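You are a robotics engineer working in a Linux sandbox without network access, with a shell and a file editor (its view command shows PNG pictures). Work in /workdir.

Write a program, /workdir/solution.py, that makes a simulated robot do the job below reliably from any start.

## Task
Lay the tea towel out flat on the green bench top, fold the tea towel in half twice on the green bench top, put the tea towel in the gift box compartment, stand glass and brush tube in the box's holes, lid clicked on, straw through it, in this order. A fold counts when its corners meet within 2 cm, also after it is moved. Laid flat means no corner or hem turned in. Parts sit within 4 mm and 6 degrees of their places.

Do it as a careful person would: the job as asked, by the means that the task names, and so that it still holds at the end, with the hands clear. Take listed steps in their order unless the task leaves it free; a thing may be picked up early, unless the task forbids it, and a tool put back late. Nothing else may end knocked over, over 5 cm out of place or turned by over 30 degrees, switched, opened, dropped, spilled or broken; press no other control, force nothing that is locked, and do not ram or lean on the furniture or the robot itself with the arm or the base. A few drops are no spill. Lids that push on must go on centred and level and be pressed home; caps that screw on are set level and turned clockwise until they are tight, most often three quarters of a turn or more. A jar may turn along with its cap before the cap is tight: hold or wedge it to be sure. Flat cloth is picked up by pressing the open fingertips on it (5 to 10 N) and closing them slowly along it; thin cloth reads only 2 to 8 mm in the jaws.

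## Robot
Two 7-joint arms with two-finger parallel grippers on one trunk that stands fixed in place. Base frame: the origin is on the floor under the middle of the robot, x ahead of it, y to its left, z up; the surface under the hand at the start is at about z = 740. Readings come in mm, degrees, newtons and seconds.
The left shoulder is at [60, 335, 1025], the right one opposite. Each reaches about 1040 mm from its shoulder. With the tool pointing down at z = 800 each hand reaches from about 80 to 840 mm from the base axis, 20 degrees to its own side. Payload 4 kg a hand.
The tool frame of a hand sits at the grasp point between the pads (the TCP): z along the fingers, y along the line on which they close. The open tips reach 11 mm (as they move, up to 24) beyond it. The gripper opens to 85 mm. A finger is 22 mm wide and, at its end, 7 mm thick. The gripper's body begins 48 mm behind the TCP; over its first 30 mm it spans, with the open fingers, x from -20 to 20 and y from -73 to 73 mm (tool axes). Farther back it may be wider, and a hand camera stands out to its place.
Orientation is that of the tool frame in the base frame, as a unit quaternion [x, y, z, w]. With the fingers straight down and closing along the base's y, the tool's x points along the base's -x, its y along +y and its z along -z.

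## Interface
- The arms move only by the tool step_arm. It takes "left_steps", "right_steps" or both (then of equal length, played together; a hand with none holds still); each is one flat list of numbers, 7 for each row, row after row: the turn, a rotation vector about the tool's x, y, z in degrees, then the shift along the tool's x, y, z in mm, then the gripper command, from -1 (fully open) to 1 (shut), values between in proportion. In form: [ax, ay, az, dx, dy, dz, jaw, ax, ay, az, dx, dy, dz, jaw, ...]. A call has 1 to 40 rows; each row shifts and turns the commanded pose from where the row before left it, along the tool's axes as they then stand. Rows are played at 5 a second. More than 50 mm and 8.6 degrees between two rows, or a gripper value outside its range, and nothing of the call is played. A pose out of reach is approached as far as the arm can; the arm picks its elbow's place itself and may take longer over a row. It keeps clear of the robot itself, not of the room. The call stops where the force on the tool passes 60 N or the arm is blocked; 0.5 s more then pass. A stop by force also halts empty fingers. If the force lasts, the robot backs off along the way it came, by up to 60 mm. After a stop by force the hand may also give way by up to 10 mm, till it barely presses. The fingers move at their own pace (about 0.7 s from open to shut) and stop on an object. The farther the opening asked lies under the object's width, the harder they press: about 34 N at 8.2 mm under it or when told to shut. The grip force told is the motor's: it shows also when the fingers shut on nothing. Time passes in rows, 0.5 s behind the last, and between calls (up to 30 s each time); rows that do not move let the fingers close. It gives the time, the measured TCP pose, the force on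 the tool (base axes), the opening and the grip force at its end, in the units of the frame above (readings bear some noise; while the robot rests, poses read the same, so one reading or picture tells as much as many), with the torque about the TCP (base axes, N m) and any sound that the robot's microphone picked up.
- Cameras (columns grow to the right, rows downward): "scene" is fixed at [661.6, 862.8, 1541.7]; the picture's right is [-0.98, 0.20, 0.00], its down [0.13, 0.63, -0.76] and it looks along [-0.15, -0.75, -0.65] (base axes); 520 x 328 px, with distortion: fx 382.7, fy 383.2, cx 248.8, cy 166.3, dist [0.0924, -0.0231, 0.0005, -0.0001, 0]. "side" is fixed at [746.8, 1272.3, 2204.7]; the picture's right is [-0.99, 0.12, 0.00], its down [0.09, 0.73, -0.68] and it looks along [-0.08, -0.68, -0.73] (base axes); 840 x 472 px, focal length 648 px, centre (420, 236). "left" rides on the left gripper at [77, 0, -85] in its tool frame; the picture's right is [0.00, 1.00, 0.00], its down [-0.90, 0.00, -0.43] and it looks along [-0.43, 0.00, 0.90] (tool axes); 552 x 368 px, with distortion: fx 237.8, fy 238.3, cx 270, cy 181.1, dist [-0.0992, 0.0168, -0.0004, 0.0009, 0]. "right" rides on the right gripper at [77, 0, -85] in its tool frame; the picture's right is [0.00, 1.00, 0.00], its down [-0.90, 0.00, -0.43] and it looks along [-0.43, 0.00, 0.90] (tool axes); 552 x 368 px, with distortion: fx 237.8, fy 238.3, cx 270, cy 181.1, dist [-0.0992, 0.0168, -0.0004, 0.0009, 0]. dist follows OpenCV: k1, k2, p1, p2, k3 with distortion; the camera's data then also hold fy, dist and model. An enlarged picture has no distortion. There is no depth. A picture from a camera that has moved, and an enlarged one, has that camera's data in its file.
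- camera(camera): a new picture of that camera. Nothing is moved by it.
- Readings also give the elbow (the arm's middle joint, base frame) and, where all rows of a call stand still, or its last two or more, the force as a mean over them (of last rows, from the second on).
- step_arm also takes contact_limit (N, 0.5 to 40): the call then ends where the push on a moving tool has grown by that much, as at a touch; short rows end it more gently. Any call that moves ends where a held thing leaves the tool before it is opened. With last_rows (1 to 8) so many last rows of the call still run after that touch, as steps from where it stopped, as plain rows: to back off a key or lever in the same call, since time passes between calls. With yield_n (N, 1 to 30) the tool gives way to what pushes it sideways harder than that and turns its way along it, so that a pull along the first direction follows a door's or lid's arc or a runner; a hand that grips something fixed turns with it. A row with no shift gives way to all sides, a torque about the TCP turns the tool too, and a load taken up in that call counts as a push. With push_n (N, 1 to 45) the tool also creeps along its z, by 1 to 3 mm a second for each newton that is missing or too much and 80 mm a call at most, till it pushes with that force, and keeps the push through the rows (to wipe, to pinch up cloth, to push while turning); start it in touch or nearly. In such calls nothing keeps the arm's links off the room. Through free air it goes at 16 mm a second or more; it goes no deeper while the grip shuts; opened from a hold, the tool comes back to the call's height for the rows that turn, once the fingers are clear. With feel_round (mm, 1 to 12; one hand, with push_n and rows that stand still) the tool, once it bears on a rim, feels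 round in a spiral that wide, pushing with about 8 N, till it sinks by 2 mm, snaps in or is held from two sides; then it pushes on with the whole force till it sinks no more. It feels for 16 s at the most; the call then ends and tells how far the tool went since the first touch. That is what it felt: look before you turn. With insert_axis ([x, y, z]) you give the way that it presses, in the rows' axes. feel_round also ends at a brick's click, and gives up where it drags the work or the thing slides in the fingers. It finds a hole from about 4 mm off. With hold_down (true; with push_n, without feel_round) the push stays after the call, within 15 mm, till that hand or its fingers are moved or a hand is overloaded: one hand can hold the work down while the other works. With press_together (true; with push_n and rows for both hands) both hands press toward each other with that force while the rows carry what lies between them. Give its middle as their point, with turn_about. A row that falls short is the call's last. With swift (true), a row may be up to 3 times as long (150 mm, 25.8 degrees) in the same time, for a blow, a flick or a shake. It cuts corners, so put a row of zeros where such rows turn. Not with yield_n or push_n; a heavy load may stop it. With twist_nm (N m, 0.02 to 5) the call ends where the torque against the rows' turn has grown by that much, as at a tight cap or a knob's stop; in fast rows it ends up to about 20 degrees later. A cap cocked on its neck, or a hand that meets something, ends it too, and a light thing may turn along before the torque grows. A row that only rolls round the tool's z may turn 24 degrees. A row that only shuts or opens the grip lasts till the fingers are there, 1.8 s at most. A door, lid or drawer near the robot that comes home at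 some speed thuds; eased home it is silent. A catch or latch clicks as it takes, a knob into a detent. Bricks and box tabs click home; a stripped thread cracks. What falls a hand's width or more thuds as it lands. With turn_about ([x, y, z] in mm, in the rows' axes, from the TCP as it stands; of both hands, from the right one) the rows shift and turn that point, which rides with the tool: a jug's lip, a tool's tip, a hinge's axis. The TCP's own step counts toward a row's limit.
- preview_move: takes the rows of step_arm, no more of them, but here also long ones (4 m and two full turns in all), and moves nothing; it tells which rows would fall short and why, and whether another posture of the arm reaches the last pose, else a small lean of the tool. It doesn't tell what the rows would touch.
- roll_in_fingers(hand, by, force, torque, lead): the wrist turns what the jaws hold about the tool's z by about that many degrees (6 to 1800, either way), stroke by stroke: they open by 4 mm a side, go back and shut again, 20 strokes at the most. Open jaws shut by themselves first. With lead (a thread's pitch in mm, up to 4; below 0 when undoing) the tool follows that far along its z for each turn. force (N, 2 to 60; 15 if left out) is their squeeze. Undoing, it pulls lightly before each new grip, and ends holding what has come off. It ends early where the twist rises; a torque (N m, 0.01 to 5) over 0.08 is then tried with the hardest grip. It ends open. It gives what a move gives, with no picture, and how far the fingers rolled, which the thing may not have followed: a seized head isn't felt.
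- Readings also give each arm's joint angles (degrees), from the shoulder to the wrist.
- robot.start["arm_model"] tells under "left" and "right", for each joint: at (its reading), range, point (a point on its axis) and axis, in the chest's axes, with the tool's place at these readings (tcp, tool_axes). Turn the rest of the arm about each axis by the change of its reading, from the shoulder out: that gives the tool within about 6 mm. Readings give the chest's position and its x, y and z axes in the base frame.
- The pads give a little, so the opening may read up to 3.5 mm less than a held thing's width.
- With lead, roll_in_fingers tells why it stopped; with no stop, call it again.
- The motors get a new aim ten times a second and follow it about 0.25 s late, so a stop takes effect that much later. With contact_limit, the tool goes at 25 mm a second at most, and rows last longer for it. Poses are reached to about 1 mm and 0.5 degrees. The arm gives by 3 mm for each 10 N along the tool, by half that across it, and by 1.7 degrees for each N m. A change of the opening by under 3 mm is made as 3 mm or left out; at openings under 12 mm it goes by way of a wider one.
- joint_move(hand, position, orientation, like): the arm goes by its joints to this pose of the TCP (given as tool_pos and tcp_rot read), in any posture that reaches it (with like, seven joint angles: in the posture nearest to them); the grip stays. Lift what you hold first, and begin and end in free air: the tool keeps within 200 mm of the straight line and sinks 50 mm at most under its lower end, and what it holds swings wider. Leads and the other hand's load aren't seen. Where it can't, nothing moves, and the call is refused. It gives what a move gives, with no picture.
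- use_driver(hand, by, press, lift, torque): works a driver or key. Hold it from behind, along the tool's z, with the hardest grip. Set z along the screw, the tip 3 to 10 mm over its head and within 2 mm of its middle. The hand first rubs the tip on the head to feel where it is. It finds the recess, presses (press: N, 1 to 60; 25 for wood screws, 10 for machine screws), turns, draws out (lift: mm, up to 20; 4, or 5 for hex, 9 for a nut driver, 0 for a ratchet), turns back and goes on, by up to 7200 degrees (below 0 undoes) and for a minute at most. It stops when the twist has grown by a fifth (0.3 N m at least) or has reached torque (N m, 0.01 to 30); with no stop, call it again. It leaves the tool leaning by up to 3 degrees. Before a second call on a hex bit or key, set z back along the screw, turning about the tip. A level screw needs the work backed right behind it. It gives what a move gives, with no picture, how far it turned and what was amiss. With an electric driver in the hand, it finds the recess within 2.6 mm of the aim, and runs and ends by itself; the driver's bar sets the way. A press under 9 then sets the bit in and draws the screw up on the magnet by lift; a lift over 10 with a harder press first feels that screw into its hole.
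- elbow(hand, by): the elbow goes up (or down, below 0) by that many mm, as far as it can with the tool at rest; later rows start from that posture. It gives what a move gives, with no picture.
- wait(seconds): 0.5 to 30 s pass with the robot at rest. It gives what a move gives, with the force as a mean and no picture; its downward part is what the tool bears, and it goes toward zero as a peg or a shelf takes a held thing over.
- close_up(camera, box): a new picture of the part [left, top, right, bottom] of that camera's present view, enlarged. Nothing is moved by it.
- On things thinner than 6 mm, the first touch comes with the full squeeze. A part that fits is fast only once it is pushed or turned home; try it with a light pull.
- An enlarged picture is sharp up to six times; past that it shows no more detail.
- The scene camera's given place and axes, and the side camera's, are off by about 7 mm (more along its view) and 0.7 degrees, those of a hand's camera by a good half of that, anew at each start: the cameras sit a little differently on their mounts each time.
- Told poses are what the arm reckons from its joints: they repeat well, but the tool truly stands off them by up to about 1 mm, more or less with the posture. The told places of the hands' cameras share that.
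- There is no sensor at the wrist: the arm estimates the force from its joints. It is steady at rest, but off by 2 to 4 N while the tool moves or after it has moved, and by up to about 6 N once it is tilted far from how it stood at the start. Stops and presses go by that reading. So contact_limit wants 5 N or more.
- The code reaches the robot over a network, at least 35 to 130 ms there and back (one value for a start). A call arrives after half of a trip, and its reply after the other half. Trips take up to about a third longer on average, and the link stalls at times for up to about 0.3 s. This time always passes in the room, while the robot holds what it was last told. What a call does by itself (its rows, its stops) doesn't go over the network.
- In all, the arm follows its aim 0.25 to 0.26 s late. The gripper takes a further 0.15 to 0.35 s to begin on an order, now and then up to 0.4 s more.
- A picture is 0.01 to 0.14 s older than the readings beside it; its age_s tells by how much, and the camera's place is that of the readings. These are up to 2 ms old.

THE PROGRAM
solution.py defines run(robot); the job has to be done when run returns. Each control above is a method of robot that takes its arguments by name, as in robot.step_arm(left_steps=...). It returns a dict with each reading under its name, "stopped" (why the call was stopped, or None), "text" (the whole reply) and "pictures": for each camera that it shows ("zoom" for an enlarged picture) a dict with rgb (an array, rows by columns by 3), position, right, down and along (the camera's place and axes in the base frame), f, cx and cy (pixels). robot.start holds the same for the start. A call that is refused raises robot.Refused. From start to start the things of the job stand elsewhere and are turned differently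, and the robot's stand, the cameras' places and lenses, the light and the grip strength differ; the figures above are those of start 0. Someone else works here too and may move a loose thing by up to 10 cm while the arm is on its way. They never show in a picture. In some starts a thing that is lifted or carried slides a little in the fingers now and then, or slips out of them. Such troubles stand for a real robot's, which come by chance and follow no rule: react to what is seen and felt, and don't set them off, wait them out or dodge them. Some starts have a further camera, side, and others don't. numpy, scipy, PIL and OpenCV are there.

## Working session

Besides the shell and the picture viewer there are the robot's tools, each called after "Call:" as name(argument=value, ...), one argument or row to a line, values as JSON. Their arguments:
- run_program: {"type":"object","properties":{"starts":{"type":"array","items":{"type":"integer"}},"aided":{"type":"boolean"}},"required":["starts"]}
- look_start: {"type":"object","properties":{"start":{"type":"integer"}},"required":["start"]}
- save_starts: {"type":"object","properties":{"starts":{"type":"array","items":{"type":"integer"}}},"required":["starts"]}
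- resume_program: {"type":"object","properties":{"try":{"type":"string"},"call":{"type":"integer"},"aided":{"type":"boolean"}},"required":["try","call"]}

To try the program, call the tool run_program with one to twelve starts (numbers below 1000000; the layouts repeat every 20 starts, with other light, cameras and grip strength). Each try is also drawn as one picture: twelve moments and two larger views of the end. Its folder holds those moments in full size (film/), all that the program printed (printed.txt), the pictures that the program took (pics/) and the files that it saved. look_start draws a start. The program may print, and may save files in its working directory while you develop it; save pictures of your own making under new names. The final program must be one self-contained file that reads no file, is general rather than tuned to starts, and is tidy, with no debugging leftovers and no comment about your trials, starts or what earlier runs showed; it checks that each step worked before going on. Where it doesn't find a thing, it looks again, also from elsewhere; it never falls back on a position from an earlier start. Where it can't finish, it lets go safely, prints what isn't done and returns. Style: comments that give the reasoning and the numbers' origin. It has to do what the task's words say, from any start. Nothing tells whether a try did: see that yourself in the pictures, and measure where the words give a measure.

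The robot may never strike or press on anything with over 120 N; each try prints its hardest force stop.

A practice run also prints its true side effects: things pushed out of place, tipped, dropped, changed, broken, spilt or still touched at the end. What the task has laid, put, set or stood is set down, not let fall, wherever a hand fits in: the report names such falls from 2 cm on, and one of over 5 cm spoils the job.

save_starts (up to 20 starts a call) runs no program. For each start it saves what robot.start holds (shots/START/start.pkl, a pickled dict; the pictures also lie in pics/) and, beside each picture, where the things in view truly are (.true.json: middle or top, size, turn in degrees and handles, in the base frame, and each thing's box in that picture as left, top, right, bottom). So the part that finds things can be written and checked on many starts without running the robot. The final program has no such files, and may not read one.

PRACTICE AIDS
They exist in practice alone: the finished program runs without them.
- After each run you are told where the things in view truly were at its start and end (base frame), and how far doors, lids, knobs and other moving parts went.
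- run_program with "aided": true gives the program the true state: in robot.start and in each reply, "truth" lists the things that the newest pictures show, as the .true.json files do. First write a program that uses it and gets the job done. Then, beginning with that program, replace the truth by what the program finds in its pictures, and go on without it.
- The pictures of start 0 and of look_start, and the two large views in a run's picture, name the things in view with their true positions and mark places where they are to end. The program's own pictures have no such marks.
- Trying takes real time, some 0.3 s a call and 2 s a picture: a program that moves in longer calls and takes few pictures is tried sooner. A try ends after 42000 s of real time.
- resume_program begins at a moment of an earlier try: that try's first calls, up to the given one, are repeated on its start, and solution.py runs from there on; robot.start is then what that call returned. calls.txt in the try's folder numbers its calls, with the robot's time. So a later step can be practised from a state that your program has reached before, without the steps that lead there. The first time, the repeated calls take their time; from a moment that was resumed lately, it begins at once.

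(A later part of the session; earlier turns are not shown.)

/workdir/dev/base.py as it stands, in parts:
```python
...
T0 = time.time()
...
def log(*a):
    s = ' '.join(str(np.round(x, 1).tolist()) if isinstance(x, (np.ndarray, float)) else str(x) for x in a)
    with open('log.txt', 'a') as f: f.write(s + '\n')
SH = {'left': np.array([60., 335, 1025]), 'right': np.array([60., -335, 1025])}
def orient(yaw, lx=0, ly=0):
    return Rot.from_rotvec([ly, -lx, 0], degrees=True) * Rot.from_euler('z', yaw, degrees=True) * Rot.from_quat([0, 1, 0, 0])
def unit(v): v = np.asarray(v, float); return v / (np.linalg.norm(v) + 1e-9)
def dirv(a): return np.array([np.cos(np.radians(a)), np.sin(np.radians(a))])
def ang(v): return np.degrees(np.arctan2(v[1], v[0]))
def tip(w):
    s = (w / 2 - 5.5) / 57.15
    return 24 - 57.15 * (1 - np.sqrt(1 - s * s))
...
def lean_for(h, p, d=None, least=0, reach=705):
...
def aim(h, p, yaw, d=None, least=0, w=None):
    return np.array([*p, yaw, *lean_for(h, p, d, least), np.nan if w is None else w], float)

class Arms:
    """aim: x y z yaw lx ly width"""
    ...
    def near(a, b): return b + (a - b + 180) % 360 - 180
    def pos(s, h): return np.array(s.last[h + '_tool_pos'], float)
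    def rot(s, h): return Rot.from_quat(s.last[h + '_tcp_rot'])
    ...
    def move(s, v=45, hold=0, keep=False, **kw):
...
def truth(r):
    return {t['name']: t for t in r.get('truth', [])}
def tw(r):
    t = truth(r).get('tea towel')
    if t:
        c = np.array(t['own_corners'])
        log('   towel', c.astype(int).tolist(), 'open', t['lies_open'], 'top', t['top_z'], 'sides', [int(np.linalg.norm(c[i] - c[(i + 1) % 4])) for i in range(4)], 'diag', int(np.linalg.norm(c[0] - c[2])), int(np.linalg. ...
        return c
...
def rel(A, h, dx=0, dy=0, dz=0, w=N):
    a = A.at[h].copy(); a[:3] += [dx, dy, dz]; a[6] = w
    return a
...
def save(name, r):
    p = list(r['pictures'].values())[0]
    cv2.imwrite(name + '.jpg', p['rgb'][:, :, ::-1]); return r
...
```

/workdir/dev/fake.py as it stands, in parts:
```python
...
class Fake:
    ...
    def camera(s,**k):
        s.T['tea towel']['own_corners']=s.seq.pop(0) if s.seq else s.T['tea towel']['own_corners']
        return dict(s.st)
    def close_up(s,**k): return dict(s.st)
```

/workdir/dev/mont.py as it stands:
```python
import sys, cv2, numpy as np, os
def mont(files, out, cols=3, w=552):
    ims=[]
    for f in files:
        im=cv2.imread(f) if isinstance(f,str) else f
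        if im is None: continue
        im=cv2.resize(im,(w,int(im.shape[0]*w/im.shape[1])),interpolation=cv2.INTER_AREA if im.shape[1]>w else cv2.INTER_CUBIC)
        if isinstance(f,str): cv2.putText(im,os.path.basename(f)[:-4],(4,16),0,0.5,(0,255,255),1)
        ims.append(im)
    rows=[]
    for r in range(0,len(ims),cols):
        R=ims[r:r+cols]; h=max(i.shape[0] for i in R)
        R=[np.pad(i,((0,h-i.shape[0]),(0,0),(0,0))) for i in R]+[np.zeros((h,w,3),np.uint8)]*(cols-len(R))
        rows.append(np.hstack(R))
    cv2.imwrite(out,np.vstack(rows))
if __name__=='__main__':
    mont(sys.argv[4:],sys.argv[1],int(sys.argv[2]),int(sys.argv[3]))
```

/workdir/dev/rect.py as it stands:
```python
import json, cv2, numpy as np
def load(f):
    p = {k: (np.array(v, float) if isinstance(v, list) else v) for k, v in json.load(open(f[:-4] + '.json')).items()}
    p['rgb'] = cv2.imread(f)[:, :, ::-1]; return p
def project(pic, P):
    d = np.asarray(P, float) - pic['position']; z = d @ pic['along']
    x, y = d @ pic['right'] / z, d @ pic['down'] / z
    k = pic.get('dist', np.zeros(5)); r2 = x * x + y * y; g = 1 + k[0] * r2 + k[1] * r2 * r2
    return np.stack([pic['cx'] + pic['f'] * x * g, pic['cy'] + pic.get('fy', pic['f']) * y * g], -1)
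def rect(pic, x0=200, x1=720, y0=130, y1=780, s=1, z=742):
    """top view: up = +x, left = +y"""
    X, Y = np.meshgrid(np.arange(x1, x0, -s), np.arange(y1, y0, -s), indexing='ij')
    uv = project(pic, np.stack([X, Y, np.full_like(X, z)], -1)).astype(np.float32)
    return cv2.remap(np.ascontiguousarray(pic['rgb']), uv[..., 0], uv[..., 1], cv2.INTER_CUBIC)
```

```bash
cd /workdir
cat > dev/cloth.py <<'EOF'
class Lost(Exception): pass
CFG = dict(W=58, ins=23, press=1.8, rise=0, rel='soft', more=20, drag=90)
def mv(A, **kw):
    r = A.move(**kw)
    if r['stopped']: raise Lost(r['stopped'])
    return r
def perp(u): return np.array([-u[1], u[0]])
def turn(v, a): c, s = dirv(a); return np.array([c * v[0] - s * v[1], s * v[0] + c * v[1]])
def tip_aim(h, g, dz, yaw, w, lean=None, d=None, least=0):
    """aim that puts the lowest edge of the fingertips dz over the bench at g"""
    if lean is None: lean = lean_for(h, [g[0], g[1], 764 + dz], d, least)
    z = orient(yaw, *lean).apply([0, 0, 1]); t = np.radians(np.linalg.norm(lean))
    return np.array([*(np.array([g[0], g[1], 740 + dz + 9 * np.sin(t)]) - tip(w) * z), yaw, *lean, w])
def tip_at(A, h): return A.pos(h) + A.rot(h).apply([0, 0, tip(A.at[h][6])])
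def along_tool(h, g, yaw):
    d = dirv(yaw); return d if d @ (np.asarray(g) - SH[h][:2]) > 0 else -d
def pinch(A, spots, w, tag, thick=0):
    """spots: hand -> (xy, yaw)"""
    press = CFG['press'] - thick
    L = lambda h, ww, dz: tip_aim(h, spots[h][0], dz, spots[h][1], ww, lean_for(h, [*spots[h][0], 764], along_tool(h, *spots[h])))
    A.move(**{h: L(h, w, 50) for h in spots})
    if A.last['stopped']: A.move(**{h: L(h, w, 50) for h in spots})
    A.move(v=[30, 5], keep=True, **{h: [L(h, w, 8), L(h, w, -press)] for h in spots}); f0 = {h: A.last[h + '_wrist_force'][2] for h in spots}; t0 = A.last['time_s']
    A.move(keep=True, **{h: rel(A, h, dz=CFG['rise'], w=0) for h in spots}); r1 = A.last
    r2 = A.move(v=[4, 12], **{h: [L(h, 0, 4), L(h, 0, 25)] for h in spots})
    ok = {h: r2[h + '_gripper_width'] > 0.8 for h in spots}
    for h in spots: log('PINCH', tag, h, 'OK' if ok[h] else 'MISS', 'W', w, 'lean', int(np.linalg.norm(A.at[h][4:6])), 'F', f0[h], r1[h + '_wrist_force'][2], 'w', r1[h + '_gripper_width'], r1[h + '_grasp_force'], '->', r2[h + '_gripper_width'], r2[h + '_grasp_force'], 'dt', round(r1['time_s'] - t0, 1))
    return ok
def grab(A, find, hands, tag, thick=0):
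    todo = list(hands); got = {}
    for k in range(3):
        spots = find(k); got.update({h: spots[h] for h in todo})
        ok = pinch(A, {h: spots[h] for h in todo}, min(80, CFG['W'] + 8 * k), tag, thick)
        todo = [h for h in todo if not ok[h]]
        if not todo: return got
    raise Lost('no grip ' + tag)
def release(A, hs, under=0, how=None):
    how = how or CFG['rel']
    def at(h, ww, dz):
        a = A.at[h]; g = tip_at(A, h)[:2]; y = orient(*a[3:6]).apply([0, 1, 0])
        return tip_aim(h, g, dz + under + abs(y[2]) * ww / 2, a[3], ww, a[4:6])
    P = {h: (at(h, 0, 3), at(h, 32, 3)) if how == 'soft' else (at(h, 0, 0), at(h, 52, 0)) for h in hs}
    A.move(v=6, keep=True, **{h: P[h][0] for h in hs})
    A.move(hold=1, keep=True, **{h: P[h][1] for h in hs})
    A.move(v=[12, 45], **{h: [rel(A, h, dz=36), rel(A, h, dz=90)] for h in hs})
def view_aim(h, c, z, yaw=180, w=85):
    d = -dirv(yaw); R = orient(yaw, *(10 * d))
    return np.array([*(np.array([c[0], c[1], z]) - R.apply([77, 0, -85])), yaw, *(10 * d), w])
NV = [0]
def shot(tag, r): NV[0] += 1; return save(f's{NV[0]:02d}_{tag}', r)
def top(A, c, z, tag, **other):
    A.move(left=view_aim('left', c, z), **other)
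    r = A.r.close_up(camera='left', box=[100, 0, 440, 226])
    log(tag, 't', A.last['time_s'], 'real %.0f' % (time.time() - T0))
    c = tw(shot(tag, r))
    return c if c is not None else now(A)
def now(A, tag=None):
    for cam in ('left', 'right', 'scene'):
        r = A.r.camera(camera=cam); t = truth(r).get('tea towel')
        if t:
            if tag: log('  ', tag, np.array(t['own_corners']).astype(int).tolist()); shot(tag, r)
            return np.array(t['own_corners'])
def hands(A, tag): log(tag, [(A.last[h + '_gripper_width'], A.last[h + '_grasp_force'], A.last[h + '_wrist_force'][:2], int(A.last[h + '_joint angles'][6])) for h in SH])

class Pair:
    """two hands on one hem; pose = middle xy, fingertip height, heading right->left, spacing"""
    def __init__(s, A):
        s.A = A; R, L = tip_at(A, 'right'), tip_at(A, 'left')
        a = ang(L - R); s.pose = np.array([*(R + L)[:2] / 2, (R[2] + L[2]) / 2 - 740, a, np.linalg.norm((L - R)[:2])])
        s.off = {h: A.at[h][3] - a for h in SH}
    def aims(s, p):
        return {h: tip_aim(h, p[:2] + sg * p[4] / 2 * dirv(p[3]), p[2], p[3] + s.off[h], 0) for h, sg in (('left', 1), ('right', -1))}
    def go(s, poses, v=45, hold=0):
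        P = {h: [] for h in SH}; V = []
        for p, vv in zip(poses, v if np.ndim(v) else [v] * len(poses)):
            p = np.where(np.isnan(p), s.pose, p); d = p - s.pose
            n = int(np.ceil(max(1e-6, (np.linalg.norm(d[:3]) + abs(np.radians(d[3])) * p[4] / 2) / vv, abs(d[3]) / 7)))
            for i in range(1, n + 1):
                for h, a in s.aims(s.pose + d * i / n).items(): P[h].append(a)
                V.append(49)
            s.pose = p
        return mv(s.A, v=V, hold=hold, **P)
def edge_spots(pR, pL, side, k=0, yawR=-135, yawL=135):
    """side=+1: cloth lies left of right->left"""
    u = unit(pL - pR); n = side * perp(u); i = CFG['ins'] + 4 * k
    return {'right': (pR + i * unit(u + n), Arms.near(ang(u + n) + 180, yawR)), 'left': (pL + i * unit(n - u), Arms.near(ang(n - u), yawL))}
def gaps(c, pairs): return [(c[i] - c[j])[:2].round().astype(int).tolist() for i, j in pairs]
def s_fold(A, pR, pL, length, M, a, tag, target, under):
    """pick hem pR-pL (cloth to its left), fold so that the hem's middle ends at M with heading a"""
    got = grab(A, lambda k: edge_spots(pR, pL, 1, k), SH, tag, thick=0)
    now(A, tag + '_held')
    P = Pair(A); D = P.pose[4]; a0 = P.pose[3]
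    offs = {h: turn(got[h][0] - p, -a0) for h, p in (('right', pR), ('left', pL))}
    s = -perp(dirv(a)); Lg = length - 16; half = length / 2; n0 = perp(dirv(a0))
    pose = lambda ds, z: [*(M + ds * s), z, a, D]
    P.go([[*(P.pose[:2] + n0 * 0.25 * Lg), 0.55 * Lg, a0, D], pose(CFG['drag'] + 20, Lg + 25)], hold=4); hands(A, 'hang'); now(A, tag + '_hang')
    laid = half + CFG['more']
    P.go([pose(CFG['drag'] - 60, Lg - 35), pose(-laid - 45, Lg - laid)], v=25); now(A, tag + '_turn')
    P.go([pose(-half * 0.55, half * 0.42), pose(-70, 42)], v=25); c = now(A, tag + '_near')
    tR, tL = target(c)
    gR, gL = tR + turn(offs['right'], a), tL + turn(offs['left'], a)
    P.go([[*(gR + gL) / 2, 16 + under, ang(gL - gR), np.linalg.norm(gL - gR)]], v=15); hands(A, 'placed'); now(A, tag + '_over')
    release(A, SH, under)
EOF
cat > dev/exp5.py <<'EOF'
def run(robot):
    try: work(robot)
    except Lost as e: log('LOST', e)
    except Exception:
        import traceback; log('LOST crash', traceback.format_exc())
def folds(A, c, y0):
    away = aim('right', [400, y0 - 200, 1000], -135, w=85)
    o = np.argsort(c[:, 1]); r = o[:2][np.argsort(c[o[:2], 0])]   # near right, far right
    mate = {0: 3, 3: 0, 1: 2, 2: 1}
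    s_fold(A, c[r[0], :2], c[r[1], :2], 435, np.array([585., y0 + 145]), 90, 'f1', lambda c: (c[mate[r[0]], :2], c[mate[r[1]], :2]), 2)
    c = top(A, [480, y0 + 145], 1060, 'fold1', right=away)
    log('FOLD1', gaps(c, [(r[0], mate[r[0]]), (r[1], mate[r[1]])]))
    sR, sL = [r[0], mate[r[0]]], [r[1], mate[r[1]]]
    far = c[sR, :2].mean(0); u = unit(c[sL, :2].mean(0) - far); near = far + 214 * perp(u)
    a = 60; M = np.array([520., y0 + 10]) + 108 * dirv(a)
    def target(c):
        t = c[sL, :2].mean(0); return t - 214 * dirv(a), t
    s_fold(A, near, far, 290, M, a, 'f2', target, 4)
    m = M + 72 * perp(dirv(a))
    c = top(A, m, 1000, 'fold2', right=away)
    log('FOLD2', gaps(c, [(sR[0], sR[1]), (sL[0], sL[1]), (sR[0], sL[0])]), 'max', int(max(np.linalg.norm(c[i] - c[j]) for i in range(4) for j in range(i))))
    for k in range(2):
        pL = c[:, :2].mean(0); pR = pL - 212 * dirv(a)
        grab(A, lambda k: edge_spots(pR, pL, 1, k + 1, -90, 200), SH, 'carry', thick=1); now(A, 'c_held')
        P = Pair(A); D = P.pose[4]; s = -perp(dirv(a)); M2 = P.pose[:2].copy()
        P.go([[*(M2 - 60 * s), 100, N, N], [*(M2 - 180 * s), 200, N, N], [N, N, 155, N, N]], hold=2); now(A, 'c_hang')
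        P.go([[*(M2 - 120 * s), 105, N, N], [*M2, 20, N, N]], v=20)
        release(A, SH, 0)
        c = top(A, m, 1000, 'again', right=away)
        log('AGAIN', gaps(c, [(sR[0], sR[1]), (sL[0], sL[1]), (sR[0], sL[0])]), 'max', int(max(np.linalg.norm(c[i] - c[j]) for i in range(4) for j in range(i))))
def work(robot):
    A = Arms(robot)
    folds(A, now(A), 230)
EOF
cat dev/base.py dev/cloth.py dev/exp5.py > solution.py
cat > dev/dry5.py <<'EOF'
import sys; sys.path.insert(0,'/workdir/dev')
from fake import *
import os; os.chdir('/tmp')
import solution as S_
f=Fake(9)
flat=[[253, 635, 744], [530, 654, 741], [553, 219, 744], [262, 223, 741]]
f1=[[585,230,741],[585,520,741],[585,520,741],[585,230,741]]
f2=[[628,427,741]]*4
f.seq=[flat,flat,flat,flat,f1,f1]
S_.save=lambda n,r:r
real_top=S_.top
seq=[f1,f2,f2,f2]
def top(A,c,z,tag,**o):
    real_top(A,c,z,tag,**o); c=seq.pop(0); f.seq=[c]*3+[seq[0] if seq else c]*2; return np.array(c,float)
S_.top=top
if os.path.exists('log.txt'): os.remove('log.txt')
S_.run(f); print(open('log.txt').read())
EOF
python3 dev/dry5.py | grep -v -E "towel|^   " | cut -c1-200
```

```text
PINCH f1 left OK W 58 lean 0 F 0.0 0.0 w 85.2 0.1 -> 85.2 0.1 dt 0.8
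PINCH f1 right OK W 58 lean 0 F 0.0 0.0 w 85.2 0.0 -> 85.2 0.0 dt 0.8
hang [(85.2, 0.1, [0.0, 0.0], -20), (85.2, 0.0, [0.0, 0.0], 74)]
placed [(85.2, 0.1, [0.0, 0.0], -7), (85.2, 0.0, [0.0, 0.0], 73)]
fold1 t 29.8 real 1
FOLD1 [[0, 0], [0, 0]]
PINCH f2 left OK W 58 lean 0 F 0.0 0.0 w 85.2 0.1 -> 85.2 0.1 dt 0.8
PINCH f2 right OK W 58 lean 0 F 0.0 0.0 w 85.2 0.0 -> 85.2 0.0 dt 0.8
hang [(85.2, 0.1, [0.0, 0.0], -8), (85.2, 0.0, [0.0, 0.0], 53)]
placed [(85.2, 0.1, [0.0, 0.0], 3), (85.2, 0.0, [0.0, 0.0], 44)]
fold2 t 52.6 real 2
FOLD2 [[0, 0], [0, 0], [0, 0]] max 0
PINCH carry left OK W 58 lean 0 F 0.0 0.0 w 85.2 0.1 -> 85.2 0.1 dt 0.8
PINCH carry right OK W 58 lean 17 F 0.0 0.0 w 85.2 0.0 -> 85.2 0.0 dt 0.8
again t 70.4 real 2
AGAIN [[0, 0], [0, 0], [0, 0]] max 0
PINCH carry left OK W 58 lean 0 F 0.0 0.0 w 85.2 0.1 -> 85.2 0.1 dt 0.8
PINCH carry right OK W 58 lean 17 F 0.0 0.0 w 85.2 0.0 -> 85.2 0.0 dt 0.8
again t 88.2 real 3
AGAIN [[0, 0], [0, 0], [0, 0]] max 0
```

```bash
cd /workdir && grep "pass2 t" runs/007_start0/log.txt; grep close_up runs/007_start0/calls.txt
```

```text
pass2 t 99.0 real 827
2 5.4 s close_up
19 47.5 s close_up
30 75.7 s close_up
41 99.1 s close_up
51 125.2 s close_up
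57 141.3 s close_up
63 150.0 s close_up
73 176.3 s close_up
```

Call:
resume_program(
  try="runs/007_start9",
  call=41,
  aided=true,
)

```text
start 9: the program ran to its end; ended at 160 s after 25 calls; force stops 0; side effects: gift towel is still touched; picture: runs/008_start9/film.png
truly, at the start (base frame, mm): tea towel middle [489.0, 417.0, 761.0], its own corners [[629.0, 481.0, 751.0], [611.0, 406.0, 741.0], [372.0, 345.0, 741.0], [468.0, 497.0, 754.0]], 23% lying open; green bench top top [630.0, 230.0, 740.0], turned 90.0 degrees; gift box compartment top [547.0, 77.0, 744.0], turned 93.0 degrees; gift box middle [549.0, 41.0, 760.0], turned 93.0 degrees; gift glass middle [324.0, -96.0, 801.0], turned 90.0 degrees; short steel straw middle [325.0, -166.0, 822.0], turned 90.0 degrees; green brush tube middle [325.0, -222.0, 801.0], turned 90.0 degrees; dark gift lid middle [324.0, -14.0, 753.0], turned 90.0 degrees; narrow parts tray middle [324.0, -114.0, 754.0], turned -90.0 degrees
truly, at the end (base frame, mm): tea towel middle [671.0, 329.0, 905.0], its own corners [[739.0, 362.0, 1042.0], [720.0, 329.0, 801.0], [687.0, 355.0, 812.0], [730.0, 360.0, 1054.0]], 12% lying open; green bench top top [630.0, 230.0, 740.0], turned 90.0 degrees; gift box compartment top [547.0, 77.0, 744.0], turned 93.0 degrees; gift box middle [549.0, 41.0, 760.0], turned 93.0 degrees; gift glass middle [324.0, -96.0, 801.0], turned 90.0 degrees; short steel straw middle [325.0, -166.0, 822.0], turned 90.0 degrees; green brush tube middle [325.0, -222.0, 801.0], turned 90.0 degrees; dark gift lid middle [324.0, -14.0, 753.0], turned 90.0 degrees
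```

```bash
cd /workdir; cat $(ls -dt runs/*/ | head -1)log.txt | cut -c1-200
```

```text
PINCH f1 left OK W 58 lean 0 F 5.2 15.0 w 3.3 11.3 -> 2.7 10.6 dt 5.5
PINCH f1 right OK W 58 lean 0 F 6.6 11.0 w 4.8 3.7 -> 2.4 24.0 dt 5.5
   f1_held [[254, 630, 744], [547, 633, 741], [552, 219, 775], [274, 235, 765]]
hang [(2.7, 9.3, [-0.7, 0.2], -27), (2.4, 24.1, [-1.3, 1.2], 73)]
   f1_hang [[693, 229, 793], [723, 506, 795], [706, 517, 1205], [696, 243, 1192]]
   f1_turn [[571, 259, 741], [558, 551, 743], [321, 519, 930], [305, 241, 921]]
   f1_near [[576, 259, 741], [557, 551, 743], [531, 520, 790], [519, 243, 785]]
placed [(2.7, 10.1, [0.5, -2.0], -19), (2.4, 23.9, [-0.4, 0.2], 72)]
   f1_over [[577, 259, 741], [557, 551, 743], [556, 553, 767], [561, 273, 761]]
fold1 t 148.6 real 1433
   towel [[574, 257, 741], [557, 550, 741], [557, 553, 753], [580, 274, 741]] open 0.5 top 762.0 sides [293, 12, 280, 18] diag 296 276
FOLD1 [[6, 17], [0, 3]]
  SHORT right 12.6 , 21.6, 68.9, -22.2] | right_elbow: [288.1, -14.2, 1183.0] | left joints allow a turn about the tool's z of: [190.0, -250.0] | right joints allow a turn about the tool's z of: [170.
PINCH f2 left OK W 58 lean 1 F 8.4 19.8 w 6.3 13.2 -> 3.6 24.0 dt 2.9
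PINCH f2 right OK W 58 lean 0 F 6.7 10.0 w 9.6 23.6 -> 9.3 23.6 dt 2.9
   f2_held [[569, 257, 759], [571, 527, 741], [577, 528, 750], [566, 264, 770]]
  STOP stopped in row 13 (right hand): the held thing left the tool; the commanded pose is now the measured one
LOST stopped in row 13 (right hand): the held thing left the tool; the commanded pose is now the measured one
```

```bash
cd /workdir && python3 dev/mont.py v/m.png 3 520 runs/008_start9/s0*.jpg; ls runs/008_start9/film; tail -28 runs/008_start9/calls.txt
```

```text
00_0s.png
01_16s.png
02_27s.png
03_42s.png
04_55s.png
05_78s.png
06_96s.png
07_108s.png
08_122s.png
09_131s.png
10_149s.png
11_160s.png
39 109.7 s step_arm
40 111.8 s step_arm
41 111.9 s close_up
42 111.9 s camera
43 115.0 s step_arm
44 116.4 s step_arm
45 121.9 s step_arm
46 124.0 s step_arm
47 124.0 s camera
48 131.3 s step_arm
49 131.4 s camera
50 135.9 s step_arm
51 135.9 s camera
52 138.8 s step_arm
53 138.9 s camera
54 140.4 s step_arm
55 140.5 s camera
56 141.6 s step_arm
57 142.6 s step_arm
58 144.9 s step_arm
59 148.6 s step_arm
60 148.6 s close_up
61 150.9 s step_arm
62 152.3 s step_arm
63 155.2 s step_arm
64 156.8 s step_arm
65 156.8 s camera
66 160.1 s step_arm
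```

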